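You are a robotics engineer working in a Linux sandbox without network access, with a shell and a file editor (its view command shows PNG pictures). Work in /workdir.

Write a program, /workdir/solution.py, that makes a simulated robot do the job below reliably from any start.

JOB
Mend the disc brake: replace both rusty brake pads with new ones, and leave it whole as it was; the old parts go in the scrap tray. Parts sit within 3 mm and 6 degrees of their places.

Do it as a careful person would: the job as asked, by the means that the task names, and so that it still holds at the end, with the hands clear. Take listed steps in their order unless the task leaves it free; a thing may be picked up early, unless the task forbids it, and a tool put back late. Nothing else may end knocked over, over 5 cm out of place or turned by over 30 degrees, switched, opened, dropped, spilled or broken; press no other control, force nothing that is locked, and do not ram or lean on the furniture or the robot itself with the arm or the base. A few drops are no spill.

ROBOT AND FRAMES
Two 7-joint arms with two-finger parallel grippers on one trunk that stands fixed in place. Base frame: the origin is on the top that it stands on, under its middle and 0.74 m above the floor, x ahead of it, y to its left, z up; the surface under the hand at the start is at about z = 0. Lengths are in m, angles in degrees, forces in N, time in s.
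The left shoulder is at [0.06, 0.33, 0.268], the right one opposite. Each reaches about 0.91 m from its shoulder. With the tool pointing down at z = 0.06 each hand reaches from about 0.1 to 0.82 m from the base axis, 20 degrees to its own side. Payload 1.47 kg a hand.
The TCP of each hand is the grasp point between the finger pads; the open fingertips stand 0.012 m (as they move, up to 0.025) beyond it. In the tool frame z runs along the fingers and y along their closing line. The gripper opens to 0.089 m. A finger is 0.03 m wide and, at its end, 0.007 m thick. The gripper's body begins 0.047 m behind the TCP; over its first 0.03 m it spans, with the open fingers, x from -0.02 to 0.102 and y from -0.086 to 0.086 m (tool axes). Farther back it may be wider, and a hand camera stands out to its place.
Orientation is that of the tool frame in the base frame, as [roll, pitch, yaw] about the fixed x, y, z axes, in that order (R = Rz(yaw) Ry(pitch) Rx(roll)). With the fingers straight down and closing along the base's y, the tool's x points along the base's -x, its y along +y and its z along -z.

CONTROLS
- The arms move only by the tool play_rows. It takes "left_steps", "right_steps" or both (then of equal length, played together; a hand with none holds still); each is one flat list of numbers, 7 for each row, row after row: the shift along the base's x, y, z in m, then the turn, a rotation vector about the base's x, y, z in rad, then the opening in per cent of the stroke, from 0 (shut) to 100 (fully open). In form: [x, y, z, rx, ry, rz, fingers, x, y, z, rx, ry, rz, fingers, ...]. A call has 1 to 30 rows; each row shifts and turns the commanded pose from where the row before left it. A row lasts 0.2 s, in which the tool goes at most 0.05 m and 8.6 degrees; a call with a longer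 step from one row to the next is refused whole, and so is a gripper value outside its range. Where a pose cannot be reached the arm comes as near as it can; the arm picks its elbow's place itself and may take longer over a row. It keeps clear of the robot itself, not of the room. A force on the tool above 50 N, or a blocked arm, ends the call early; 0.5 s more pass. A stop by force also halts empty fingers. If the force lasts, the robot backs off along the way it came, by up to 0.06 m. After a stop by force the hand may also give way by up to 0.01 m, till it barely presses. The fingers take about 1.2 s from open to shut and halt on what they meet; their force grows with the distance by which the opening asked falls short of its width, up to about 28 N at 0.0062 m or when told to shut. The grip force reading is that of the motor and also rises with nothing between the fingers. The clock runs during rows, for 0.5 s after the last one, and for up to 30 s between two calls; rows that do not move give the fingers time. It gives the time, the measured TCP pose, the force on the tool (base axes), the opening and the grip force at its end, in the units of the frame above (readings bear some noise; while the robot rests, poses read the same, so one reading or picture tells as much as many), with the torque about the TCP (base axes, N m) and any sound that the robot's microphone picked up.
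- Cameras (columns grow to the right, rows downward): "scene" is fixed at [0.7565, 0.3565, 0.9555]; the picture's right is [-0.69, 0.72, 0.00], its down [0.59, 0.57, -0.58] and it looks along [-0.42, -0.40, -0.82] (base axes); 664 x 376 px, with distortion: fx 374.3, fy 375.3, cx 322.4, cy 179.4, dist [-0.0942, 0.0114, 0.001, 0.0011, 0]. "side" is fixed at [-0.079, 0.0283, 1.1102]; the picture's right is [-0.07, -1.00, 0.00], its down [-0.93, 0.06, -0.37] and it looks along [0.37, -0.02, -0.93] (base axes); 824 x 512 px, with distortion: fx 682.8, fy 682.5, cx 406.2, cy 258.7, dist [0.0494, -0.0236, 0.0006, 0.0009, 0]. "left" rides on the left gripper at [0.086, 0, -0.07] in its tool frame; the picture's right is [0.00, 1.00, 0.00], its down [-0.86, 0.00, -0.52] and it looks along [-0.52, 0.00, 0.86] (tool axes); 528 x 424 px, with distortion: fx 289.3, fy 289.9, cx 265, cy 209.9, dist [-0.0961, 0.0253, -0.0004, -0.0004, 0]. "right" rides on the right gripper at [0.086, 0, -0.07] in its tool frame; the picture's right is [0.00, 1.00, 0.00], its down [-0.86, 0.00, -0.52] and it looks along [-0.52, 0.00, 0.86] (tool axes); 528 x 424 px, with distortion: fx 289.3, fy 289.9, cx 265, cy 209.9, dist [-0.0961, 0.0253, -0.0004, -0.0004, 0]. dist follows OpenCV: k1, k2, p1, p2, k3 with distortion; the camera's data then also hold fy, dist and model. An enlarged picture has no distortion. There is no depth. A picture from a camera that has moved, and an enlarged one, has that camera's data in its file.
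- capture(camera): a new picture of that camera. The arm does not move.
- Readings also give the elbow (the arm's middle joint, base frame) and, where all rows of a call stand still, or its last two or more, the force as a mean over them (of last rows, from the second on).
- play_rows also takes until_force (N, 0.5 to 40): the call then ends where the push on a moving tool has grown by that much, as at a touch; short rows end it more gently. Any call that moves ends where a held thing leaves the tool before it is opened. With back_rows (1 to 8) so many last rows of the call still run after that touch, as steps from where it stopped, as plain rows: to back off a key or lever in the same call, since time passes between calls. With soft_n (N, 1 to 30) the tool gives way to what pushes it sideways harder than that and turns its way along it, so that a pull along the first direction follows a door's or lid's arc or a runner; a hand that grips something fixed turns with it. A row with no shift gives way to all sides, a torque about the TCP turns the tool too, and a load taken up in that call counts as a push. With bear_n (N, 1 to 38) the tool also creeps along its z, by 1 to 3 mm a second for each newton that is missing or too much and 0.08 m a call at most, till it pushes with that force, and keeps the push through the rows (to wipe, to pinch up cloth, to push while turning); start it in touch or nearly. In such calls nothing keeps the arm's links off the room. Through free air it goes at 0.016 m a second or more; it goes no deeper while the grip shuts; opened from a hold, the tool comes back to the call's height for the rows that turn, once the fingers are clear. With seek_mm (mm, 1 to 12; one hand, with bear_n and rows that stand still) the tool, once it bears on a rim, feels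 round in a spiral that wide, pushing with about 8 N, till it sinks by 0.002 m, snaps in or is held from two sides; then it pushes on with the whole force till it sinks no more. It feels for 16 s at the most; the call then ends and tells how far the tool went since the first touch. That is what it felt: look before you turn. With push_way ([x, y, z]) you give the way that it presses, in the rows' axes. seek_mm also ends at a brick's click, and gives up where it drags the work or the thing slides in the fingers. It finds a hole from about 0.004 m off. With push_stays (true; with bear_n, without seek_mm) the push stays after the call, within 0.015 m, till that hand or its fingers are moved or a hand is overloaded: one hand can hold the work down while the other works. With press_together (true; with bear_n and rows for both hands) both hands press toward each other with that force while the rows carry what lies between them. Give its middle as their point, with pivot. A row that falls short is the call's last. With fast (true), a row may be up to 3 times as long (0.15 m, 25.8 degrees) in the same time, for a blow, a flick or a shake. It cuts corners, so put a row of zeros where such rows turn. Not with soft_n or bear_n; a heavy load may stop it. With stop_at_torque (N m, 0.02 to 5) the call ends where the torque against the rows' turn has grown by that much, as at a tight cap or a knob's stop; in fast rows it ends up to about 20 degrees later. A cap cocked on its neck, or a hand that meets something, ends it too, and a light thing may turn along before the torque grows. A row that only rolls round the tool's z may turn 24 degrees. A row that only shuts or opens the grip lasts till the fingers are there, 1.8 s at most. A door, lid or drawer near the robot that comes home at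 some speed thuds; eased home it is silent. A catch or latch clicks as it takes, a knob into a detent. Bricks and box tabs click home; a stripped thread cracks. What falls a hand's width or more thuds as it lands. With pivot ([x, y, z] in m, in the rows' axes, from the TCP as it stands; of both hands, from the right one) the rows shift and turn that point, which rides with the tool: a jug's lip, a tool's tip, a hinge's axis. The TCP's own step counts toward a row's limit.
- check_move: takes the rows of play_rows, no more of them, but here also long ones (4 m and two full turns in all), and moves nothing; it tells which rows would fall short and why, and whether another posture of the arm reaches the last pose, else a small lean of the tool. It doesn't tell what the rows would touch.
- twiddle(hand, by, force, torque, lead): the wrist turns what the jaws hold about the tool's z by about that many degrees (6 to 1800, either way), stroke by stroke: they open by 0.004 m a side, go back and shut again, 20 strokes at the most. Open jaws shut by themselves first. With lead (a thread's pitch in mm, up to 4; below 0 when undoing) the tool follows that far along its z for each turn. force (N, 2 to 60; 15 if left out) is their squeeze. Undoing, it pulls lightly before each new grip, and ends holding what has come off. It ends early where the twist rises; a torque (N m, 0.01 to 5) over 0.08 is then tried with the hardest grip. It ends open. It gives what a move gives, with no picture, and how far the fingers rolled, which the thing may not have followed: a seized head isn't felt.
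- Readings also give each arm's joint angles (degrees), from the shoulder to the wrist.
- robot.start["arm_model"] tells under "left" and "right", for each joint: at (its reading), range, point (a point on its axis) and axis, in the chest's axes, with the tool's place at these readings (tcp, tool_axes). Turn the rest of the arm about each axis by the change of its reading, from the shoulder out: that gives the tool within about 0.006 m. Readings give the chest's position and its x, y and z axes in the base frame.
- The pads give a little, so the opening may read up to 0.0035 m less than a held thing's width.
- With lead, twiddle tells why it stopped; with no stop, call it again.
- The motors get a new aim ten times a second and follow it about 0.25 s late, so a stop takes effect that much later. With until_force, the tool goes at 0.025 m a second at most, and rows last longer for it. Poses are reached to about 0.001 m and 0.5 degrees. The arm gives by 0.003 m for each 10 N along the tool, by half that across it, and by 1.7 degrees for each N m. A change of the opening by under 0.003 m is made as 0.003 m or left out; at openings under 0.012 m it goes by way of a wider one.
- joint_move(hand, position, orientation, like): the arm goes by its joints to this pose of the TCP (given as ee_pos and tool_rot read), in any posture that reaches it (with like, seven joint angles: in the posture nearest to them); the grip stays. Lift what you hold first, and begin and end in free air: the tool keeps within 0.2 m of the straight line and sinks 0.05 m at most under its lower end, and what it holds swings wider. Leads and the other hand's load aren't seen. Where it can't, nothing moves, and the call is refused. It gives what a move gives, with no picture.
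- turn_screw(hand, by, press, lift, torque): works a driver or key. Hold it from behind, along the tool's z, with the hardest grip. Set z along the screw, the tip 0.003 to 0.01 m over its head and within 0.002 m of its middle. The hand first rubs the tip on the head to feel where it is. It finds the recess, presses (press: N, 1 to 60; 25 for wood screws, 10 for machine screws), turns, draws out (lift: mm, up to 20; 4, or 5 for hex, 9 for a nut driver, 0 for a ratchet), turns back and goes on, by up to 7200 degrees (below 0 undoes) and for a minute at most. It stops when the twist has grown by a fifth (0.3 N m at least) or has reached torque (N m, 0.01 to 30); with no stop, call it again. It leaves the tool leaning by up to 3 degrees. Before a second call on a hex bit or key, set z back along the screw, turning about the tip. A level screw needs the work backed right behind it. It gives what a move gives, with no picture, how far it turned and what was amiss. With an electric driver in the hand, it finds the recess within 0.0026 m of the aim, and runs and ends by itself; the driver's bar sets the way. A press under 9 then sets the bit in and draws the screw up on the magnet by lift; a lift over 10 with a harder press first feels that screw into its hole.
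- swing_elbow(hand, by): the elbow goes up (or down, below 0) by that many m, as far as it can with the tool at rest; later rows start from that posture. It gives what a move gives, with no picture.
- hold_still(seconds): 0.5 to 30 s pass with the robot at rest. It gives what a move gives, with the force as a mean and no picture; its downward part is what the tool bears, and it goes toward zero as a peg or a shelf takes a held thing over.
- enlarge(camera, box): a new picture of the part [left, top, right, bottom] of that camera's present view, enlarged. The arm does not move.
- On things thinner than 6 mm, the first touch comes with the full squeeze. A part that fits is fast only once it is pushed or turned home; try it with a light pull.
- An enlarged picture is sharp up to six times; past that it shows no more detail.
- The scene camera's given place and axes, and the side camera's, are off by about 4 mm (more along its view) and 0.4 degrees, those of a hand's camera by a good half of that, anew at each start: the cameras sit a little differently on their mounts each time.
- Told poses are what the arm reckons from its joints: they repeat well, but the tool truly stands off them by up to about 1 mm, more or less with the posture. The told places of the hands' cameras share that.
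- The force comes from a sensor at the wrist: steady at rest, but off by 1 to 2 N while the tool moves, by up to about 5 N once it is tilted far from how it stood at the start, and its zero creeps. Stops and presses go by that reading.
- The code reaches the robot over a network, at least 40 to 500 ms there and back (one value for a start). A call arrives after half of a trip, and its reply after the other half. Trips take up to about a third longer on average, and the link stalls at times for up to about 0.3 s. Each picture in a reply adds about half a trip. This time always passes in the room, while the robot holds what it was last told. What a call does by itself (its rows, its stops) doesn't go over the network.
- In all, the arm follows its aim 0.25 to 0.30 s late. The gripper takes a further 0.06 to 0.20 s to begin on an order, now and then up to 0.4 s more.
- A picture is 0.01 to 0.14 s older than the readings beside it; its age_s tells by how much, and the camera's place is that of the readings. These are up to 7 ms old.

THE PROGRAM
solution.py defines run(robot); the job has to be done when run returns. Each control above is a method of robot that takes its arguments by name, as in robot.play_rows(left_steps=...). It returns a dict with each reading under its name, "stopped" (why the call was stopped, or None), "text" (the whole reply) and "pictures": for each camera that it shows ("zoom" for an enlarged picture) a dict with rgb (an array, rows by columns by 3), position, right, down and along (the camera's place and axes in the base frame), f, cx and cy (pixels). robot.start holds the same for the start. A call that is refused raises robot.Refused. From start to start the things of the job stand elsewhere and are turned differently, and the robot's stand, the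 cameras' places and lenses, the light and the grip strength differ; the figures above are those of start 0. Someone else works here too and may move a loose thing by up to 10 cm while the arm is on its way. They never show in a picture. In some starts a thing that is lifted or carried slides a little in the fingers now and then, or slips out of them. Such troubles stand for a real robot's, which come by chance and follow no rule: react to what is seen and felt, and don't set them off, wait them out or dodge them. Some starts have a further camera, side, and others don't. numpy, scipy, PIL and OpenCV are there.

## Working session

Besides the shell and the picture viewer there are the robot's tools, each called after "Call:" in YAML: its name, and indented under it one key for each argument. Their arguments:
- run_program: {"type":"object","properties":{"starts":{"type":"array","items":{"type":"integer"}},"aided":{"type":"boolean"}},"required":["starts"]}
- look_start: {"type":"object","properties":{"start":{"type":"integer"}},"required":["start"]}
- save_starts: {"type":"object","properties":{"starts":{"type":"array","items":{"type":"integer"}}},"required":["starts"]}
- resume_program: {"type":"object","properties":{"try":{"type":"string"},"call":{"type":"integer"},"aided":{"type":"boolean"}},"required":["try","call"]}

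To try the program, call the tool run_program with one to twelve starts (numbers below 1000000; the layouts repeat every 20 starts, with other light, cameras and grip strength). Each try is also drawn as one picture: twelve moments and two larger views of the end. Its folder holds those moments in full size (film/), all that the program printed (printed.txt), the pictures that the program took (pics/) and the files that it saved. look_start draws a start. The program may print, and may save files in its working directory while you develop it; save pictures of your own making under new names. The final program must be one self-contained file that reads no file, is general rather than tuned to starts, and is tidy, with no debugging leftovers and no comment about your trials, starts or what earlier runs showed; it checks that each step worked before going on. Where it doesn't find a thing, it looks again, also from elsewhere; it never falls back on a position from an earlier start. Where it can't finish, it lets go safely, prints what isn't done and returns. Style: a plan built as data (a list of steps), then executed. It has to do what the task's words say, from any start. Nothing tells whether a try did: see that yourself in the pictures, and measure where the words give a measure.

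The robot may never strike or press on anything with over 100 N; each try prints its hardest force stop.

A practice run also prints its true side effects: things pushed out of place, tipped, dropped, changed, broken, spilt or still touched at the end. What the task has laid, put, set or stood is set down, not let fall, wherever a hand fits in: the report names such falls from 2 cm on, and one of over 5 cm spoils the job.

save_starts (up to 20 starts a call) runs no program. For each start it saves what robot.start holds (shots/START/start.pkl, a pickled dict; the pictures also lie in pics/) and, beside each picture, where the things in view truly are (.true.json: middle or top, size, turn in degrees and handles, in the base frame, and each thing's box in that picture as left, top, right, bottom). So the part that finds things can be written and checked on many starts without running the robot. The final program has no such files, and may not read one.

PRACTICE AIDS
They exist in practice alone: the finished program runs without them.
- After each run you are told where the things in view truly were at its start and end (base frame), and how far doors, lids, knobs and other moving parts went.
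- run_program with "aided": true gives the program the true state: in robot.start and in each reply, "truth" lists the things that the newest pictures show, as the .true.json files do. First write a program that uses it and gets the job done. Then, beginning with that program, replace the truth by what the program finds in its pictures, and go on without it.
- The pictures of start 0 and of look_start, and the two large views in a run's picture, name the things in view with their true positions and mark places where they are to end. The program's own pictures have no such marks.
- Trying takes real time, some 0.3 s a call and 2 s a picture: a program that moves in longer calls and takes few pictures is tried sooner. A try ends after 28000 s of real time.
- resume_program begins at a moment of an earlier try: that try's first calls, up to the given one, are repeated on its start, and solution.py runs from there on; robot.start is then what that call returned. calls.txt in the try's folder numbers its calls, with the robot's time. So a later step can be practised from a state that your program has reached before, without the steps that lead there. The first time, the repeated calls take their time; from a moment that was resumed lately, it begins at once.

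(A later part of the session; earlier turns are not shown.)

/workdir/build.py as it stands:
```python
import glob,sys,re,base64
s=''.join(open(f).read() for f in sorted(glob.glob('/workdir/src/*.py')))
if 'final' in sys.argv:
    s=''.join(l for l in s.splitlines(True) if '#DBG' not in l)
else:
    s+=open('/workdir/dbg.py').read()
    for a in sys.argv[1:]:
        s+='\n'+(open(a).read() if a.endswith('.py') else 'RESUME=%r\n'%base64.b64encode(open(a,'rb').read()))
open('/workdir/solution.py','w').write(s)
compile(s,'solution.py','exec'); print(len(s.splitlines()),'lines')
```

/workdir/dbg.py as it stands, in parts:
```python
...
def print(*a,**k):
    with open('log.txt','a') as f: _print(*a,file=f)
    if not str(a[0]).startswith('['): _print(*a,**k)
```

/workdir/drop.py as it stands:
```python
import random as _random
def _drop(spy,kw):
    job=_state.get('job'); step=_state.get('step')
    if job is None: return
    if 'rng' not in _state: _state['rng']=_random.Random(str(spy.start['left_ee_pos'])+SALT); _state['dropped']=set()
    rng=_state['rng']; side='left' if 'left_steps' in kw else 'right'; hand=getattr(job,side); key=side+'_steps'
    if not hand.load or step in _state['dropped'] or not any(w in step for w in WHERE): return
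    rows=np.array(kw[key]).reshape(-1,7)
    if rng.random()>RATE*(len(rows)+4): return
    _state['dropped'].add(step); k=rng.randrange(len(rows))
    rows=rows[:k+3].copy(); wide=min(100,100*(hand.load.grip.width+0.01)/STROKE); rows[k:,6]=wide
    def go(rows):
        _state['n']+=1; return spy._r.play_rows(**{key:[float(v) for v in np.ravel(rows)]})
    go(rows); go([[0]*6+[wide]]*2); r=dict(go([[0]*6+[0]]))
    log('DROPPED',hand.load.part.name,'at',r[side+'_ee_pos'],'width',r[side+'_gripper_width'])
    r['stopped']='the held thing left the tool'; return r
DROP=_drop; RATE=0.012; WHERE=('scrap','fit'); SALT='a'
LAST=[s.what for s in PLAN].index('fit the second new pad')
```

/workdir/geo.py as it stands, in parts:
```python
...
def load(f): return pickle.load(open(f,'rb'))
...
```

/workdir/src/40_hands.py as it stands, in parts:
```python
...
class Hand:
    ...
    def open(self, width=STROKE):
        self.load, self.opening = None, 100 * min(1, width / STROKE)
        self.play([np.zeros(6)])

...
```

Call:
run_program:
  starts: [0,3,8,10]
  aided: true

```text
start 0: the program ran to its end; ended at 911 s after 643 calls; force stops 0; side effects: none; picture: runs/034_start0/film.png
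truly, at the start (base frame, m): new brake pad middle [0.278, 0.202, 0.067], turned -108.0 degrees; new brake pad middle [0.341, 0.181, 0.067], turned 72.0 degrees; retaining pin middle [0.378, -0.047, 0.15], turned -90.0 degrees; retaining pin middle [0.378, -0.103, 0.15], turned -90.0 degrees; rusty brake pad middle [0.372, -0.075, 0.153], turned -90.0 degrees; rusty brake pad middle [0.408, -0.075, 0.153], turned 90.0 degrees; scrap tray inside top [0.436, -0.372, 0.004], turned -95.0 degrees; pin dish middle [0.27, -0.34, 0.006], turned -90.0 degrees; scrap tray middle [0.436, -0.372, 0.023], turned -95.0 degrees; leaflet middle [0.61, 0.217, 0.133], turned -74.0 degrees
truly, at the end (base frame, m): new brake pad middle [0.278, 0.202, 0.067], turned -108.0 degrees; new brake pad middle [0.341, 0.181, 0.067], turned 72.0 degrees; retaining pin middle [0.378, -0.047, 0.15], turned 90.0 degrees; retaining pin middle [0.378, -0.103, 0.15], turned -90.0 degrees; rusty brake pad middle [0.372, -0.075, 0.153], turned -90.0 degrees; rusty brake pad middle [0.408, -0.075, 0.153], turned 90.0 degrees; scrap tray inside top [0.436, -0.372, 0.004], turned -95.0 degrees; pin dish middle [0.27, -0.34, 0.006], turned -90.0 degrees; scrap tray middle [0.436, -0.372, 0.023], turned -95.0 degrees
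park the left pin: a pin slipped out of the fingers
park the left pin: a pin slipped out of the fingers

start 3: the program ran to its end; ended at 1524 s after 954 calls; force stops 0; side effects: none; picture: runs/034_start3/film.png
truly, at the start (base frame, m): new brake pad middle [0.239, 0.283, 0.067], turned -97.0 degrees; new brake pad middle [0.305, 0.275, 0.067], turned 83.0 degrees; retaining pin middle [0.328, 0.053, 0.15], turned -90.0 degrees; retaining pin middle [0.328, -0.003, 0.15], turned -90.0 degrees; rusty brake pad middle [0.322, 0.025, 0.153], turned -90.0 degrees; rusty brake pad middle [0.358, 0.025, 0.153], turned 90.0 degrees; scrap tray inside top [0.418, -0.277, 0.004], turned -104.0 degrees; scrap tray middle [0.418, -0.277, 0.023], turned -104.0 degrees; pad holder middle [0.265, 0.28, 0.014], turned -97.0 degrees; pin dish middle [0.22, -0.24, 0.006], turned -90.0 degrees; leaflet middle [0.532, 0.385, 0.133], turned -69.0 degrees; brake fluid bottle middle [0.66, -0.295, 0.109], turned -98.0 degrees
truly, at the end (base frame, m): new brake pad middle [0.239, 0.284, 0.067], turned -98.0 degrees; new brake pad middle [0.305, 0.275, 0.067], turned 83.0 degrees; retaining pin middle [0.328, 0.053, 0.15], turned -89.0 degrees; retaining pin middle [0.328, -0.003, 0.15], turned -90.0 degrees; rusty brake pad middle [0.322, 0.025, 0.153], turned -90.0 degrees; rusty brake pad middle [0.358, 0.025, 0.153], turned 90.0 degrees; scrap tray inside top [0.418, -0.277, 0.004], turned -104.0 degrees; leaflet middle [0.532, 0.385, 0.133], turned -69.0 degrees; pad holder middle [0.265, 0.28, 0.014], turned -97.0 degrees
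park the left pin: the fingers did not get hold of a pin
park the left pin: a pin slipped out of the fingers
park the left pin: a pin lies where neither hand can get at it
park the left pin: the fingers met something on their way to a pin
park the left pin: a pin slipped out of the fingers
park the left pin: the fingers did not get hold of a pin
park the left pin: a pin slipped out of the fingers

start 8: the program ran to its end; ended at 751 s after 512 calls; force stops 0; side effects: none; picture: runs/034_start8/film.png
truly, at the start (base frame, m): new brake pad middle [0.222, 0.266, 0.067], turned -113.0 degrees; new brake pad middle [0.283, 0.24, 0.067], turned 67.0 degrees; retaining pin middle [0.378, 0.053, 0.15], turned -90.0 degrees; retaining pin middle [0.378, -0.003, 0.15], turned -90.0 degrees; rusty brake pad middle [0.372, 0.025, 0.153], turned -90.0 degrees; rusty brake pad middle [0.408, 0.025, 0.153], turned 90.0 degrees; scrap tray inside top [0.421, -0.313, 0.004], turned -83.0 degrees; leaflet middle [0.615, 0.347, 0.133], turned -92.0 degrees; pad holder middle [0.246, 0.255, 0.014], turned -113.0 degrees
truly, at the end (base frame, m): new brake pad middle [0.222, 0.266, 0.067], turned -113.0 degrees; new brake pad middle [0.283, 0.24, 0.067], turned 67.0 degrees; retaining pin middle [0.378, 0.053, 0.15], turned -90.0 degrees; retaining pin middle [0.378, -0.003, 0.15], turned -89.0 degrees; rusty brake pad middle [0.372, 0.025, 0.153], turned -90.0 degrees; rusty brake pad middle [0.408, 0.025, 0.153], turned 90.0 degrees; scrap tray inside top [0.421, -0.313, 0.004], turned -83.0 degrees
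park the right pin: the fingers did not get hold of a pin
park the right pin: a pin lies where neither hand can get at it
park the right pin: a pin lies where neither hand can get at it

start 10: the program ran to its end; ended at 3659 s after 1856 calls; force stops 0; side effects: none; picture: runs/034_start10/film.png
truly, at the start (base frame, m): new brake pad middle [0.366, 0.224, 0.067], turned -93.0 degrees; new brake pad middle [0.432, 0.221, 0.067], turned 87.0 degrees; retaining pin middle [0.378, -0.047, 0.15], turned -90.0 degrees; retaining pin middle [0.378, -0.103, 0.15], turned -90.0 degrees; rusty brake pad middle [0.372, -0.075, 0.153], turned -90.0 degrees; rusty brake pad middle [0.408, -0.075, 0.153], turned 90.0 degrees; scrap tray inside top [0.494, -0.338, 0.004], turned -83.0 degrees; pad holder middle [0.392, 0.223, 0.014], turned -93.0 degrees; pin dish middle [0.27, -0.34, 0.006], turned -90.0 degrees; scrap tray middle [0.494, -0.338, 0.023], turned -83.0 degrees; leaflet middle [0.662, 0.205, 0.133], turned -87.0 degrees
truly, at the end (base frame, m): new brake pad middle [0.366, 0.224, 0.067], turned -93.0 degrees; new brake pad middle [0.432, 0.221, 0.067], turned 87.0 degrees; retaining pin middle [0.378, -0.047, 0.15], turned -90.0 degrees; retaining pin middle [0.378, -0.103, 0.15], turned -90.0 degrees; rusty brake pad middle [0.372, -0.075, 0.153], turned -90.0 degrees; rusty brake pad middle [0.408, -0.075, 0.153], turned 90.0 degrees; scrap tray inside top [0.494, -0.338, 0.004], turned -83.0 degrees; pin dish middle [0.27, -0.34, 0.006], turned -90.0 degrees
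park the right pin: a pin slipped out of the fingers
park the right pin: a pin slipped out of the fingers
park the right pin: the fingers did not get hold of a pin
```

```bash
cd /workdir; for s in 0 3 8 10; do echo "--- $s"; grep -E "DROPPED|TROUBLE|RESULT|LOST|park the .*:|\] grip |gripped width|entered" runs/034_start$s/log.txt | sed 's/  */ /g; s/\(\.[0-9][0-9][0-9][0-9]\)[0-9]*/\1/g' | cut -c1-150; done
```

```text
--- 0
[87 107s] DROPPED [241.9 -48. 137.6 0.1 -5.6 0.7]
[124 148s] grip 16 0.0055 True [282.2 20.5 26.6 180. 6.6 59.2] 0.0025
[159 206s] grip 0 0.014 False [ 133.8 -12.5 27.8 -180. -5.1 -165.7] 0.0039
[179 238s] entered 0 0 0.0718 [-0.6 0.6 -0.6]
[185 245s] RESULT True
[199 263s] DROPPED [224. -78.1 136.7 -0. -5.8 -0.1]
[276 366s] grip 3 0.014 True [ 246. -80.5 31.3 180. 32.4 -179.2] 0.0063
[293 395s] LOST a pin [215.4 -80.4 182.1 0. -2.4 0.8] stopped in row 1 (left hand): the held thing left the tool; the commanded pose is now the measur
park the left pin: a pin slipped out of the fingers
[357 476s] grip 3 0.014 True [230.2 -87. 31.7 180. 31.8 176.8] 0.0066
[396 546s] grip 0 0.014 False [225.4 50.2 27.3 180. -2.1 85.9] 0.0039
[415 582s] entered 0 0 0.0722 [-1.3 0.6 -1.3]
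[421 588s] RESULT True
[432 604s] DROPPED [227.7 -48.1 135.5 0.1 -6.8 0.5]
[452 627s] grip 38 0.024 True [280.5 -22.2 38. 172. 29.8 125.7] 0.0043
[488 684s] grip 2 0.014 True [ 207.2 -41.1 29.3 180. 10.5 -134.2] 0.0026
[523 743s] grip 0 0.014 False [219.2 49.9 27.9 180. -4.6 91.2] 0.0042
[536 771s] LOST a pin [218.7 53.6 112.7 0.4 4.5 -88.3] stopped in row 5 (right hand): the held thing left the tool; the commanded pose is now the meas
park the left pin: a pin slipped out of the fingers
[555 788s] grip 0 0.014 False [220.3 53. 27.5 180. -1.8 91.2] 0.0042
[574 824s] entered 0 0 0.0720 [-0.5 -0.4 -1.4]
[580 830s] RESULT True
[643 910s] RESULT back [True, True, True, True]
--- 3
[92 125s] DROPPED [182.5 49.4 136.7 -0. -5.7 1. ]
[147 200s] grip 32 0.024 True [ 140.5 81.7 37. -173.8 0. 137.1] 0.0121
[155 221s] gripped width 0.0
park the left pin: the fingers did not get hold of a pin
[176 244s] grip 2 0.014 True [ 145.9 73.8 31.2 180. 5.7 -131.7] 0.0026
[211 300s] grip 0 0.014 False [ 107.7 -35.1 31.6 -180. -7.5 -131.3] 0.0074
[226 330s] LOST a pin [148.1 32.9 207.2 -0.2 1.8 11. ] stopped in row 6 (right hand): the held thing left the tool; the commanded pose is now the meas
park the left pin: a pin slipped out of the fingers
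park the left pin: a pin lies where neither hand can get at it
[467 769s] grip 27 0.0055 True [ 195.8 40.1 23.8 -180. 29.1 -148.8] -0.0013
park the left pin: the fingers met something on their way to a pin
[498 816s] grip 28 0.0055 True [ 191.6 35.5 32.8 180. 39. -148. ] 0.0051
[511 844s] LOST a pin [ 247.7 70.3 121.6 -0.1 9.4 -147.9] stopped in row 6 (right hand): the held thing left the tool; the commanded pose is now the m
park the left pin: a pin slipped out of the fingers
[530 866s] grip 26 0.0055 True [ 125. -0.5 28.6 180. 4. -149.9] 0.0048
[567 937s] grip 0 0.014 False [111.4 -37.3 31. 180. -6.8 120.6] 0.0069
[586 975s] entered 0 0 0.0725 [-0.1 1.1 -2.1]
[592 982s] RESULT True
[606 1002s] DROPPED [177.7 5. 136.5 -0. -5.4 0.7]
[645 1051s] grip 37 0.024 True [ 184.2 -9.7 39.7 167.5 29.4 -151.1] 0.0107
[656 1074s] gripped width 0.0
park the left pin: the fingers did not get hold of a pin
[697 1130s] grip 26 0.0055 True [221.2 -66.2 26.9 180. 4.9 -62.6] 0.0030
[736 1205s] grip 0 0.014 False [114.9 -38.7 30.8 180. -7.2 117.2] 0.0066
[756 1244s] entered 0 0 0.0724 [-0.1 0. -1. ]
[762 1251s] RESULT True
[773 1267s] DROPPED [185.8 51. 137.3 0.1 -5.7 0.2]
[825 1332s] grip 0 0.014 False [ 172. 174.8 28.4 180. -16.1 -162.9] 0.0033
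[840 1359s] LOST a pin [165. 94.9 203. 0.2 5.9 6.1] stopped in row 4 (right hand): the held thing left the tool; the commanded pose is now the measure
park the left pin: a pin slipped out of the fingers
[855 1373s] grip 0 0.014 False [ 182.3 139.1 28.4 180. -11.8 -127.8] 0.0037
[874 1406s] entered 0 0 0.0725 [-0.6 0.5 -1.8]
[880 1413s] RESULT True
[954 1524s] RESULT back [True, True, True, True]
--- 8
[80 107s] DROPPED [235.1 -3.5 137. 0. -5.6 -0.2]
[98 125s] grip 37 0.024 True [ 282.2 -39.4 38.3 -176.6 30. -133.1] 0.0065
[109 149s] gripped width 0.0
park the right pin: the fingers did not get hold of a pin
park the right pin: a pin lies where neither hand can get at it
park the right pin: a pin lies where neither hand can get at it
[205 299s] grip 37 0.024 True [ 278.3 -25.5 38.3 -171.8 29.7 -142.6] -0.0011
[242 361s] grip 0 0.014 False [173.1 9.2 29.4 180. -8.3 169.8] 0.0051
[262 398s] entered 0 0 0.0716 [-0.3 -0.6 -1.2]
[268 405s] RESULT True
[280 423s] DROPPED [217.7 -66.6 136.5 0.1 -6.6 -1. ]
[316 470s] grip 0 0.014 False [206. -71.6 29.7 180. -7.7 178.9] 0.0055
[336 504s] entered 0 0 0.0715 [-0.2 0.4 -1.8]
[342 511s] RESULT True
[355 530s] DROPPED [231.5 -4.4 135.8 0. -7. -0.3]
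[388 566s] grip 3 0.014 True [224.3 -18.9 31.6 180. 22.8 163.3] 0.0063
[424 624s] grip 0 0.014 False [134. 13. 29.9 180. -7.1 163.2] 0.0058
[444 660s] entered 0 0 0.0722 [-0.5 0.8 -1.5]
[450 666s] RESULT True
[512 751s] RESULT back [True, True, True, True]
--- 10
[82 127s] DROPPED [ 231.8 -103.9 136.4 0. -6.2 -0.2]
[110 171s] grip 37 0.024 True [ 283.7 -133.8 41.5 -173.5 29.8 -122.8] 0.0035
[130 213s] LOST a pin [173.5 34.2 20.7 0.5 -5.2 -36.2] stopped in row 18 (left hand): the held thing left the tool; the commanded pose is now the meas
park the right pin: a pin slipped out of the fingers
[318 588s] grip 0 0.014 False [198.2 40.1 29.2 180. -11.5 144.1] 0.0045
[354 659s] grip 0 0.014 False [140.8 26.8 29.7 180. -7.3 145.2] 0.0055
[369 694s] LOST a pin [ 213.8 -103.1 206.5 -0. 0.3 -0.2] stopped in row 6 (right hand): the held thing left the tool; the commanded pose is now the me
park the right pin: a pin slipped out of the fingers
[387 717s] grip 16 0.0055 True [ 198.8 -140.4 28.4 -180. 4.7 -166.5] 0.0046
[423 788s] grip 0 0.014 False [ 132.6 -0.7 27.9 -180. -7.7 -170.8] 0.0037
[443 827s] entered 0 0 0.0715 [-0.2 0.3 -0.6]
[449 834s] RESULT True
[462 856s] DROPPED [238.7 -81.4 137.9 0. -5.8 -0.1]
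[498 909s] grip 38 0.024 True [248.1 -70.7 37.9 170.5 29.7 114.1] -0.0022
[534 976s] grip 0 0.014 False [ 178.3 -23.8 28.4 -180. -5.3 -151.8] 0.0046
[554 1015s] entered 0 0 0.0721 [ 0.1 0.3 -0.7]
[560 1023s] RESULT True
[571 1042s] DROPPED [ 237. -103.5 136.9 -0. -5.6 -0.8]
[1118 2108s] grip 37 0.024 True [ 277.4 -133.8 44.8 -179. 30. -132.6] 0.0046
[1128 2134s] gripped width 0.0
park the right pin: the fingers did not get hold of a pin
[1735 3446s] grip 37 0.024 True [ 264.9 -123.8 38.6 -168.9 29.5 -129. ] -8.8422e-05
[1771 3514s] grip 0 0.014 False [184.2 32.3 29. 180. -3.2 136.4] 0.0054
[1791 3556s] entered 0 0 0.0717 [ 0. 1. -1.7]
[1797 3564s] RESULT True
[1856 3658s] RESULT back [True, True, True, True]
```

```bash
cd /workdir && python3 build.py
```

```text
1592 lines
```

Call:
run_program:
  starts: [0,10,25,26,29,31,32,33]
  aided: true

```text
start 0: the program ran to its end; ended at 505 s after 391 calls; force stops 0; side effects: none; picture: runs/035_start0/film.png
truly, at the start (base frame, m): new brake pad middle [0.278, 0.202, 0.067], turned -108.0 degrees; new brake pad middle [0.341, 0.181, 0.067], turned 72.0 degrees; retaining pin middle [0.378, -0.047, 0.15], turned -90.0 degrees; retaining pin middle [0.378, -0.103, 0.15], turned -90.0 degrees; rusty brake pad middle [0.372, -0.075, 0.153], turned -90.0 degrees; rusty brake pad middle [0.408, -0.075, 0.153], turned 90.0 degrees; scrap tray inside top [0.436, -0.372, 0.004], turned -95.0 degrees; pin dish middle [0.27, -0.34, 0.006], turned -90.0 degrees; scrap tray middle [0.436, -0.372, 0.023], turned -95.0 degrees; leaflet middle [0.61, 0.217, 0.133], turned -74.0 degrees
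truly, at the end (base frame, m): new brake pad middle [0.408, -0.076, 0.153], turned 90.0 degrees; new brake pad middle [0.372, -0.076, 0.153], turned -90.0 degrees; retaining pin middle [0.378, -0.047, 0.15], turned -90.0 degrees; retaining pin middle [0.378, -0.103, 0.15], turned -90.0 degrees; rusty brake pad middle [0.435, -0.398, 0.012], turned 177.0 degrees; rusty brake pad middle [0.439, -0.338, 0.025], turned -5.0 degrees; scrap tray inside top [0.436, -0.372, 0.004], turned -95.0 degrees; pin dish middle [0.27, -0.34, 0.006], turned -90.0 degrees; scrap tray middle [0.436, -0.372, 0.023], turned -95.0 degrees
Done.

start 10: the program ran to its end; ended at 722 s after 446 calls; force stops 0; side effects: none; picture: runs/035_start10/film.png
truly, at the start (base frame, m): new brake pad middle [0.366, 0.224, 0.067], turned -93.0 degrees; new brake pad middle [0.432, 0.221, 0.067], turned 87.0 degrees; retaining pin middle [0.378, -0.047, 0.15], turned -90.0 degrees; retaining pin middle [0.378, -0.103, 0.15], turned -90.0 degrees; rusty brake pad middle [0.372, -0.075, 0.153], turned -90.0 degrees; rusty brake pad middle [0.408, -0.075, 0.153], turned 90.0 degrees; scrap tray inside top [0.494, -0.338, 0.004], turned -83.0 degrees; pad holder middle [0.392, 0.223, 0.014], turned -93.0 degrees; pin dish middle [0.27, -0.34, 0.006], turned -90.0 degrees; scrap tray middle [0.494, -0.338, 0.023], turned -83.0 degrees; leaflet middle [0.662, 0.205, 0.133], turned -87.0 degrees
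truly, at the end (base frame, m): new brake pad middle [0.408, -0.076, 0.153], turned 90.0 degrees; new brake pad middle [0.372, -0.076, 0.153], turned -90.0 degrees; retaining pin middle [0.378, -0.047, 0.15], turned -90.0 degrees; retaining pin middle [0.378, -0.103, 0.15], turned -90.0 degrees; rusty brake pad middle [0.495, -0.364, 0.012], turned -174.0 degrees; rusty brake pad middle [0.489, -0.304, 0.025], turned 7.0 degrees; scrap tray inside top [0.494, -0.338, 0.004], turned -83.0 degrees; pin dish middle [0.27, -0.34, 0.006], turned -90.0 degrees
Done.

start 25: the program ran to its end; ended at 613 s after 406 calls; force stops 0; side effects: none; picture: runs/035_start25/film.png
truly, at the start (base frame, m): new brake pad middle [0.201, 0.245, 0.067], turned -80.0 degrees; new brake pad middle [0.266, 0.256, 0.067], turned 100.0 degrees; retaining pin middle [0.378, 0.053, 0.15], turned -90.0 degrees; retaining pin middle [0.378, -0.003, 0.15], turned -90.0 degrees; rusty brake pad middle [0.372, 0.025, 0.153], turned -90.0 degrees; rusty brake pad middle [0.408, 0.025, 0.153], turned 90.0 degrees; scrap tray inside top [0.495, -0.268, 0.004], turned -51.0 degrees; pad holder middle [0.226, 0.249, 0.014], turned -80.0 degrees; leaflet middle [0.552, 0.365, 0.133], turned -79.0 degrees; pin dish middle [0.27, -0.24, 0.006], turned -90.0 degrees; scrap tray middle [0.495, -0.268, 0.023], turned -51.0 degrees
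truly, at the end (base frame, m): new brake pad middle [0.408, 0.025, 0.153], turned 90.0 degrees; new brake pad middle [0.372, 0.024, 0.153], turned -90.0 degrees; retaining pin middle [0.378, 0.053, 0.15], turned -90.0 degrees; retaining pin middle [0.378, -0.003, 0.15], turned -90.0 degrees; rusty brake pad middle [0.511, -0.286, 0.012], turned -140.0 degrees; rusty brake pad middle [0.473, -0.242, 0.026], turned 40.0 degrees; scrap tray inside top [0.495, -0.268, 0.004], turned -51.0 degrees; leaflet middle [0.552, 0.365, 0.133], turned -79.0 degrees
Done.

start 26: the program ran to its end; ended at 680 s after 418 calls; force stops 0; side effects: none; picture: runs/035_start26/film.png
truly, at the start (base frame, m): new brake pad middle [0.174, 0.239, 0.067], turned -75.0 degrees; new brake pad middle [0.238, 0.256, 0.067], turned 105.0 degrees; retaining pin middle [0.328, 0.003, 0.15], turned -90.0 degrees; retaining pin middle [0.328, -0.053, 0.15], turned -90.0 degrees; rusty brake pad middle [0.322, -0.025, 0.153], turned -90.0 degrees; rusty brake pad middle [0.358, -0.025, 0.153], turned 90.0 degrees; scrap tray inside top [0.438, -0.355, 0.004], turned -74.0 degrees; leaflet middle [0.563, 0.306, 0.133], turned -78.0 degrees; pad holder middle [0.199, 0.246, 0.014], turned -75.0 degrees; pin dish middle [0.22, -0.29, 0.006], turned -90.0 degrees; scrap tray middle [0.438, -0.355, 0.023], turned -74.0 degrees
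truly, at the end (base frame, m): new brake pad middle [0.358, -0.025, 0.153], turned 90.0 degrees; new brake pad middle [0.322, -0.026, 0.153], turned -90.0 degrees; retaining pin middle [0.328, 0.003, 0.15], turned -90.0 degrees; retaining pin middle [0.328, -0.053, 0.15], turned -90.0 degrees; rusty brake pad middle [0.445, -0.381, 0.012], turned -164.0 degrees; rusty brake pad middle [0.428, -0.323, 0.025], turned 16.0 degrees; scrap tray inside top [0.438, -0.355, 0.004], turned -74.0 degrees
Done.

start 29: the program ran to its end; ended at 547 s after 380 calls; force stops 0; side effects: none; picture: runs/035_start29/film.png
truly, at the start (base frame, m): new brake pad middle [0.291, 0.283, 0.067], turned -115.0 degrees; new brake pad middle [0.351, 0.255, 0.067], turned 65.0 degrees; retaining pin middle [0.328, 0.003, 0.15], turned -90.0 degrees; retaining pin middle [0.328, -0.053, 0.15], turned -90.0 degrees; rusty brake pad middle [0.322, -0.025, 0.153], turned -90.0 degrees; rusty brake pad middle [0.358, -0.025, 0.153], turned 90.0 degrees; scrap tray inside top [0.435, -0.313, 0.004], turned -61.0 degrees; pad holder middle [0.315, 0.272, 0.014], turned -115.0 degrees; leaflet middle [0.567, 0.335, 0.133], turned -90.0 degrees
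truly, at the end (base frame, m): new brake pad middle [0.358, -0.025, 0.153], turned 90.0 degrees; new brake pad middle [0.322, -0.025, 0.153], turned -90.0 degrees; retaining pin middle [0.328, 0.003, 0.15], turned -90.0 degrees; retaining pin middle [0.328, -0.053, 0.15], turned -90.0 degrees; rusty brake pad middle [0.448, -0.336, 0.012], turned -151.0 degrees; rusty brake pad middle [0.42, -0.283, 0.025], turned 29.0 degrees; scrap tray inside top [0.435, -0.313, 0.004], turned -61.0 degrees
Done.

start 31: the program ran to its end; ended at 616 s after 407 calls; force stops 0; side effects: none; picture: runs/035_start31/film.png
truly, at the start (base frame, m): new brake pad middle [0.212, 0.263, 0.067], turned -73.0 degrees; new brake pad middle [0.275, 0.282, 0.067], turned 107.0 degrees; retaining pin middle [0.378, 0.053, 0.15], turned -90.0 degrees; retaining pin middle [0.378, -0.003, 0.15], turned -90.0 degrees; rusty brake pad middle [0.372, 0.025, 0.153], turned -90.0 degrees; rusty brake pad middle [0.408, 0.025, 0.153], turned 90.0 degrees; scrap tray inside top [0.519, -0.26, 0.004], turned -56.0 degrees; pad holder middle [0.237, 0.27, 0.014], turned -73.0 degrees; leaflet middle [0.564, 0.359, 0.133], turned -78.0 degrees; pin dish middle [0.27, -0.24, 0.006], turned -90.0 degrees; scrap tray middle [0.519, -0.26, 0.023], turned -56.0 degrees
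truly, at the end (base frame, m): new brake pad middle [0.408, 0.025, 0.153], turned 90.0 degrees; new brake pad middle [0.372, 0.025, 0.153], turned -90.0 degrees; retaining pin middle [0.378, 0.053, 0.15], turned -90.0 degrees; retaining pin middle [0.378, -0.003, 0.15], turned -90.0 degrees; rusty brake pad middle [0.535, -0.282, 0.012], turned -146.0 degrees; rusty brake pad middle [0.5, -0.234, 0.025], turned 34.0 degrees; scrap tray inside top [0.519, -0.26, 0.004], turned -56.0 degrees; leaflet middle [0.564, 0.359, 0.133], turned -78.0 degrees
Done.

start 32: the program ran to its end; ended at 669 s after 388 calls; force stops 0; side effects: none; picture: runs/035_start32/film.png
truly, at the start (base frame, m): new brake pad middle [0.205, 0.109, 0.067], turned -67.0 degrees; new brake pad middle [0.266, 0.134, 0.067], turned 113.0 degrees; retaining pin middle [0.378, -0.047, 0.15], turned -90.0 degrees; retaining pin middle [0.378, -0.103, 0.15], turned -90.0 degrees; rusty brake pad middle [0.372, -0.075, 0.153], turned -90.0 degrees; rusty brake pad middle [0.408, -0.075, 0.153], turned 90.0 degrees; scrap tray inside top [0.538, -0.332, 0.004], turned -99.0 degrees; pad holder middle [0.229, 0.119, 0.014], turned -67.0 degrees; leaflet middle [0.631, 0.219, 0.133], turned -99.0 degrees; pin dish middle [0.27, -0.34, 0.006], turned -90.0 degrees; scrap tray middle [0.538, -0.332, 0.023], turned -99.0 degrees
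truly, at the end (base frame, m): new brake pad middle [0.408, -0.075, 0.153], turned 90.0 degrees; new brake pad middle [0.372, -0.075, 0.153], turned -90.0 degrees; retaining pin middle [0.378, -0.047, 0.15], turned -90.0 degrees; retaining pin middle [0.378, -0.103, 0.15], turned -90.0 degrees; rusty brake pad middle [0.534, -0.356, 0.012], turned 171.0 degrees; rusty brake pad middle [0.543, -0.299, 0.026], turned -9.0 degrees; scrap tray inside top [0.539, -0.332, 0.004], turned -99.0 degrees; pin dish middle [0.27, -0.34, 0.006], turned -90.0 degrees
Done.

start 33: the program ran to its end; ended at 648 s after 404 calls; force stops 0; side effects: none; picture: runs/035_start33/film.png
truly, at the start (base frame, m): new brake pad middle [0.322, 0.277, 0.067], turned -67.0 degrees; new brake pad middle [0.383, 0.302, 0.067], turned 113.0 degrees; retaining pin middle [0.328, 0.003, 0.15], turned -90.0 degrees; retaining pin middle [0.328, -0.053, 0.15], turned -90.0 degrees; rusty brake pad middle [0.322, -0.025, 0.153], turned -90.0 degrees; rusty brake pad middle [0.358, -0.025, 0.153], turned 90.0 degrees; scrap tray inside top [0.372, -0.363, 0.004], turned -87.0 degrees; leaflet middle [0.574, 0.263, 0.133], turned -86.0 degrees; pad holder middle [0.346, 0.287, 0.014], turned -67.0 degrees
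truly, at the end (base frame, m): new brake pad middle [0.358, -0.025, 0.153], turned 90.0 degrees; new brake pad middle [0.322, -0.025, 0.153], turned -90.0 degrees; retaining pin middle [0.328, 0.003, 0.15], turned -90.0 degrees; retaining pin middle [0.328, -0.053, 0.15], turned -90.0 degrees; rusty brake pad middle [0.373, -0.388, 0.012], turned -176.0 degrees; rusty brake pad middle [0.369, -0.33, 0.026], turned 4.0 degrees; scrap tray inside top [0.372, -0.363, 0.004], turned -87.0 degrees; scrap tray middle [0.372, -0.363, 0.023], turned -87.0 degrees
Done.
```

```bash
cd /workdir && python3 build.py drop.py; python3 - <<'E'
import cv2,glob
ims=[]
for s in (0,9,13):
    for f in sorted(glob.glob(f'shots/{s}/pics/*side.png'))[:1]+sorted(glob.glob(f'shots/{s}/pics/*left.png'))[:0]:
        print(f); ims.append(cv2.imread(f))
print(len(ims))
import json
f=sorted(glob.glob('shots/0/pics/*side.true.json'))[0]
b=[t for t in json.load(open(f))['things'] if 'leaf' in t['name']][0]; print(b)
x0,y0,x1,y1=[int(v) for v in b['box']]
cv2.imwrite('v/a.png',cv2.resize(ims[0][max(0,y0):y1,max(0,x0):x1],None,fx=3.5,fy=3.5,interpolation=cv2.INTER_CUBIC))
E
```

```text
1611 lines
shots/0/pics/000_side.png
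shots/9/pics/000_side.png
shots/13/pics/000_side.png
3
{'name': 'leaflet', 'centre': [0.61, 0.217, 0.133], 'size': [0.42, 0.193, 0.265], 'yaw': -74.0, 'tilt': 0, 'foot_top_z': [0.0, 0.265], 'box': [126, -3, 402, 223]}
```

View /workdir/v/a.png

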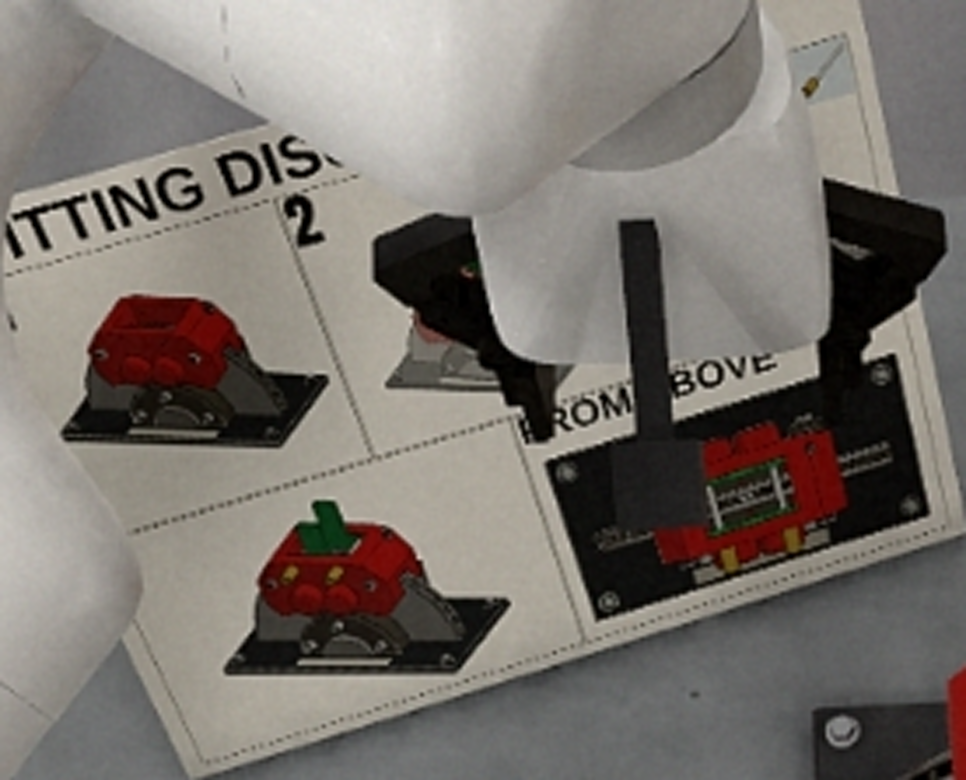

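Call:
run_program:
  starts: [41,42,46,47,55,58]
  aided: true

```text
start 41: the program ran to its end; ended at 424 s after 298 calls; force stops 0; side effects: none; picture: runs/036_start41/film.png
truly, at the start (base frame, m): new brake pad middle [0.194, 0.218, 0.067], turned -54.0 degrees; new brake pad middle [0.248, 0.256, 0.067], turned 126.0 degrees; retaining pin middle [0.378, 0.103, 0.15], turned -90.0 degrees; retaining pin middle [0.378, 0.047, 0.15], turned -90.0 degrees; rusty brake pad middle [0.372, 0.075, 0.153], turned -90.0 degrees; rusty brake pad middle [0.408, 0.075, 0.153], turned 90.0 degrees; scrap tray inside top [0.496, -0.245, 0.004], turned -107.0 degrees; pin dish middle [0.27, -0.19, 0.006], turned -90.0 degrees; scrap tray middle [0.496, -0.245, 0.023], turned -107.0 degrees; pad holder middle [0.215, 0.233, 0.014], turned -54.0 degrees
truly, at the end (base frame, m): new brake pad middle [0.408, 0.075, 0.153], turned 90.0 degrees; new brake pad middle [0.371, 0.075, 0.153], turned -90.0 degrees; retaining pin middle [0.311, 0.103, 0.145], turned -89.0 degrees; retaining pin middle [0.31, 0.047, 0.145], turned -88.0 degrees; rusty brake pad middle [0.488, -0.268, 0.012], turned 163.0 degrees; rusty brake pad middle [0.503, -0.214, 0.026], turned -12.0 degrees; scrap tray inside top [0.496, -0.245, 0.004], turned -107.0 degrees; pad holder middle [0.215, 0.233, 0.014], turned -55.0 degrees; pin dish middle [0.27, -0.19, 0.006], turned -90.0 degrees
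scrap the near rusty pad: a rusty pad slipped out of the fingers
scrap the far rusty pad: a rusty pad slipped out of the fingers
fit the second new pad: a new pad slipped out of the fingers
Done.

start 42: the program ran to its end; ended at 2575 s after 1616 calls; force stops 0; side effects: none; picture: runs/036_start42/film.png
truly, at the start (base frame, m): new brake pad middle [0.329, 0.284, 0.067], turned -77.0 degrees; new brake pad middle [0.393, 0.299, 0.067], turned 103.0 degrees; retaining pin middle [0.378, 0.053, 0.15], turned -90.0 degrees; retaining pin middle [0.378, -0.003, 0.15], turned -90.0 degrees; rusty brake pad middle [0.372, 0.025, 0.153], turned -90.0 degrees; rusty brake pad middle [0.408, 0.025, 0.153], turned 90.0 degrees; scrap tray inside top [0.48, -0.287, 0.004], turned -94.0 degrees; pad holder middle [0.354, 0.29, 0.014], turned -77.0 degrees; leaflet middle [0.593, 0.419, 0.133], turned -88.0 degrees; pin dish middle [0.27, -0.24, 0.006], turned -90.0 degrees; scrap tray middle [0.48, -0.287, 0.023], turned -94.0 degrees
truly, at the end (base frame, m): new brake pad middle [0.408, 0.025, 0.153], turned 90.0 degrees; new brake pad middle [0.372, 0.025, 0.153], turned -90.0 degrees; retaining pin middle [0.31, 0.053, 0.145], turned -88.0 degrees; retaining pin middle [0.312, -0.005, 0.146], turned -83.0 degrees; rusty brake pad middle [0.502, -0.375, 0.012], turned -3.0 degrees; rusty brake pad middle [0.502, -0.329, 0.03], turned -3.0 degrees; scrap tray inside top [0.503, -0.336, 0.004], turned -93.0 degrees; pad holder middle [0.354, 0.29, 0.014], turned -77.0 degrees; pin dish middle [0.27, -0.24, 0.006], turned -90.0 degrees
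scrap the near rusty pad: a rusty pad slipped out of the fingers
scrap the near rusty pad: a rusty pad could not be gripped as the job needs
scrap the near rusty pad: a rusty pad could not be gripped as the job needs
scrap the far rusty pad: a rusty pad slipped out of the fingers
fit the first new pad: a new pad slipped out of the fingers
fit the second new pad: a new pad slipped out of the fingers
fit the second new pad: the fingers did not get hold of a new pad
Done.

start 46: the program ran to its end; ended at 639 s after 381 calls; force stops 0; side effects: none; picture: runs/036_start46/film.png
truly, at the start (base frame, m): new brake pad middle [0.174, 0.239, 0.067], turned -75.0 degrees; new brake pad middle [0.238, 0.256, 0.067], turned 105.0 degrees; retaining pin middle [0.328, 0.003, 0.15], turned -90.0 degrees; retaining pin middle [0.328, -0.053, 0.15], turned -90.0 degrees; rusty brake pad middle [0.322, -0.025, 0.153], turned -90.0 degrees; rusty brake pad middle [0.358, -0.025, 0.153], turned 90.0 degrees; scrap tray inside top [0.438, -0.355, 0.004], turned -74.0 degrees; leaflet middle [0.563, 0.306, 0.133], turned -78.0 degrees
truly, at the end (base frame, m): new brake pad middle [0.358, -0.025, 0.153], turned 90.0 degrees; new brake pad middle [0.322, -0.025, 0.153], turned -90.0 degrees; retaining pin middle [0.26, 0.002, 0.145], turned -88.0 degrees; retaining pin middle [0.26, -0.054, 0.145], turned -88.0 degrees; rusty brake pad middle [0.444, -0.379, 0.012], turned -164.0 degrees; rusty brake pad middle [0.429, -0.325, 0.026], turned 16.0 degrees; scrap tray inside top [0.438, -0.355, 0.004], turned -74.0 degrees; pad holder middle [0.2, 0.246, 0.014], turned -75.0 degrees; pin dish middle [0.22, -0.29, 0.006], turned -90.0 degrees
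scrap the far rusty pad: a rusty pad slipped out of the fingers
fit the first new pad: a new pad slipped out of the fingers
fit the second new pad: a new pad slipped out of the fingers
Done.

start 47: the program ran to its end; ended at 1928 s after 1193 calls; force stops 3, the hardest at 71 N; side effects: none; picture: runs/036_start47/film.png
truly, at the start (base frame, m): new brake pad middle [0.218, 0.186, 0.067], turned -55.0 degrees; new brake pad middle [0.272, 0.224, 0.067], turned 125.0 degrees; retaining pin middle [0.378, -0.047, 0.15], turned -90.0 degrees; retaining pin middle [0.378, -0.103, 0.15], turned -90.0 degrees; rusty brake pad middle [0.372, -0.075, 0.153], turned -90.0 degrees; rusty brake pad middle [0.408, -0.075, 0.153], turned 90.0 degrees; scrap tray inside top [0.44, -0.349, 0.004], turned -89.0 degrees; pin dish middle [0.27, -0.34, 0.006], turned -90.0 degrees; scrap tray middle [0.44, -0.349, 0.023], turned -89.0 degrees; leaflet middle [0.568, 0.242, 0.133], turned -78.0 degrees; pad holder middle [0.239, 0.201, 0.014], turned -55.0 degrees
truly, at the end (base frame, m): new brake pad middle [0.139, 0.001, 0.057], turned -45.0 degrees; new brake pad middle [0.408, -0.075, 0.153], turned 90.0 degrees; retaining pin middle [0.31, -0.048, 0.145], turned -88.0 degrees; retaining pin middle [0.311, -0.103, 0.146], turned -88.0 degrees; rusty brake pad middle [0.373, -0.056, 0.168], turned -85.0 degrees; rusty brake pad middle [0.438, -0.319, 0.012], turned 1.0 degrees; scrap tray inside top [0.44, -0.349, 0.004], turned -89.0 degrees; pin dish middle [0.27, -0.34, 0.006], turned -90.0 degrees
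scrap the near rusty pad: a rusty pad slipped out of the fingers
scrap the near rusty pad: the fingers met something on their way to a rusty pad
scrap the near rusty pad: the fingers met something on their way to a rusty pad
scrap the near rusty pad: a rusty pad was not found
scrap the near rusty pad: a rusty pad was not found
scrap the far rusty pad: a rusty pad slipped out of the fingers
fit the first new pad: a new pad slipped out of the fingers
fit the second new pad: the left arm fell short of its aim
fit the second new pad: the left arm fell short of its aim
fit the second new pad: a new pad slipped out of the fingers
fit the second new pad: the left arm was stopped: None
fit the second new pad: the left arm was stopped: None
fit the second new pad: the left arm was stopped: None
Not done: fit the second new pad; clear the left hand; start the left pin; advance the left pin; press the left pin home; start the right pin; advance the right pin; press the right pin home; clear the right hand

start 55: the program ran to its end; ended at 506 s after 315 calls; force stops 0; side effects: none; picture: runs/036_start55/film.png
truly, at the start (base frame, m): new brake pad middle [0.262, 0.361, 0.067], turned -121.0 degrees; new brake pad middle [0.318, 0.327, 0.067], turned 59.0 degrees; retaining pin middle [0.328, 0.103, 0.15], turned -90.0 degrees; retaining pin middle [0.328, 0.047, 0.15], turned -90.0 degrees; rusty brake pad middle [0.322, 0.075, 0.153], turned -90.0 degrees; rusty brake pad middle [0.358, 0.075, 0.153], turned 90.0 degrees; scrap tray inside top [0.506, -0.093, 0.004], turned -89.0 degrees; pad holder middle [0.284, 0.348, 0.014], turned -121.0 degrees
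truly, at the end (base frame, m): new brake pad middle [0.359, 0.075, 0.153], turned 90.0 degrees; new brake pad middle [0.322, 0.075, 0.153], turned -90.0 degrees; retaining pin middle [0.26, 0.103, 0.145], turned -88.0 degrees; retaining pin middle [0.26, 0.047, 0.145], turned -88.0 degrees; rusty brake pad middle [0.486, -0.139, 0.012], turned -179.0 degrees; rusty brake pad middle [0.503, -0.063, 0.022], turned 1.0 degrees; scrap tray inside top [0.504, -0.096, 0.004], turned -90.0 degrees; pad holder middle [0.284, 0.348, 0.014], turned -121.0 degrees; scrap tray middle [0.504, -0.096, 0.023], turned -90.0 degrees; pin dish middle [0.22, -0.19, 0.006], turned -90.0 degrees
scrap the near rusty pad: a rusty pad slipped out of the fingers
fit the first new pad: a new pad slipped out of the fingers
fit the second new pad: a new pad slipped out of the fingers
Done.

start 58: the program ran to its end; ended at 1155 s after 719 calls; force stops 0; side effects: none; picture: runs/036_start58/film.png
truly, at the start (base frame, m): new brake pad middle [0.191, 0.18, 0.067], turned -53.0 degrees; new brake pad middle [0.243, 0.22, 0.067], turned 127.0 degrees; retaining pin middle [0.378, 0.053, 0.15], turned -90.0 degrees; retaining pin middle [0.378, -0.003, 0.15], turned -90.0 degrees; rusty brake pad middle [0.372, 0.025, 0.153], turned -90.0 degrees; rusty brake pad middle [0.408, 0.025, 0.153], turned 90.0 degrees; scrap tray inside top [0.506, -0.278, 0.004], turned -66.0 degrees; leaflet middle [0.616, 0.328, 0.133], turned -74.0 degrees; pad holder middle [0.211, 0.196, 0.014], turned -53.0 degrees
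truly, at the end (base frame, m): new brake pad middle [0.408, 0.025, 0.153], turned 90.0 degrees; new brake pad middle [0.372, 0.025, 0.153], turned -90.0 degrees; retaining pin middle [0.31, 0.053, 0.145], turned -88.0 degrees; retaining pin middle [0.31, -0.003, 0.145], turned -88.0 degrees; rusty brake pad middle [0.516, -0.301, 0.012], turned -156.0 degrees; rusty brake pad middle [0.5, -0.26, 0.031], turned 24.0 degrees; scrap tray inside top [0.506, -0.278, 0.004], turned -66.0 degrees; pad holder middle [0.211, 0.196, 0.014], turned -53.0 degrees; pin dish middle [0.27, -0.24, 0.006], turned -90.0 degrees
scrap the far rusty pad: the right arm was stopped: None
scrap the far rusty pad: a rusty pad slipped out of the fingers
scrap the far rusty pad: a rusty pad slipped out of the fingers
scrap the far rusty pad: a rusty pad slipped out of the fingers
scrap the far rusty pad: a rusty pad slipped out of the fingers
fit the first new pad: a new pad slipped out of the fingers
fit the second new pad: a new pad slipped out of the fingers
Done.
```

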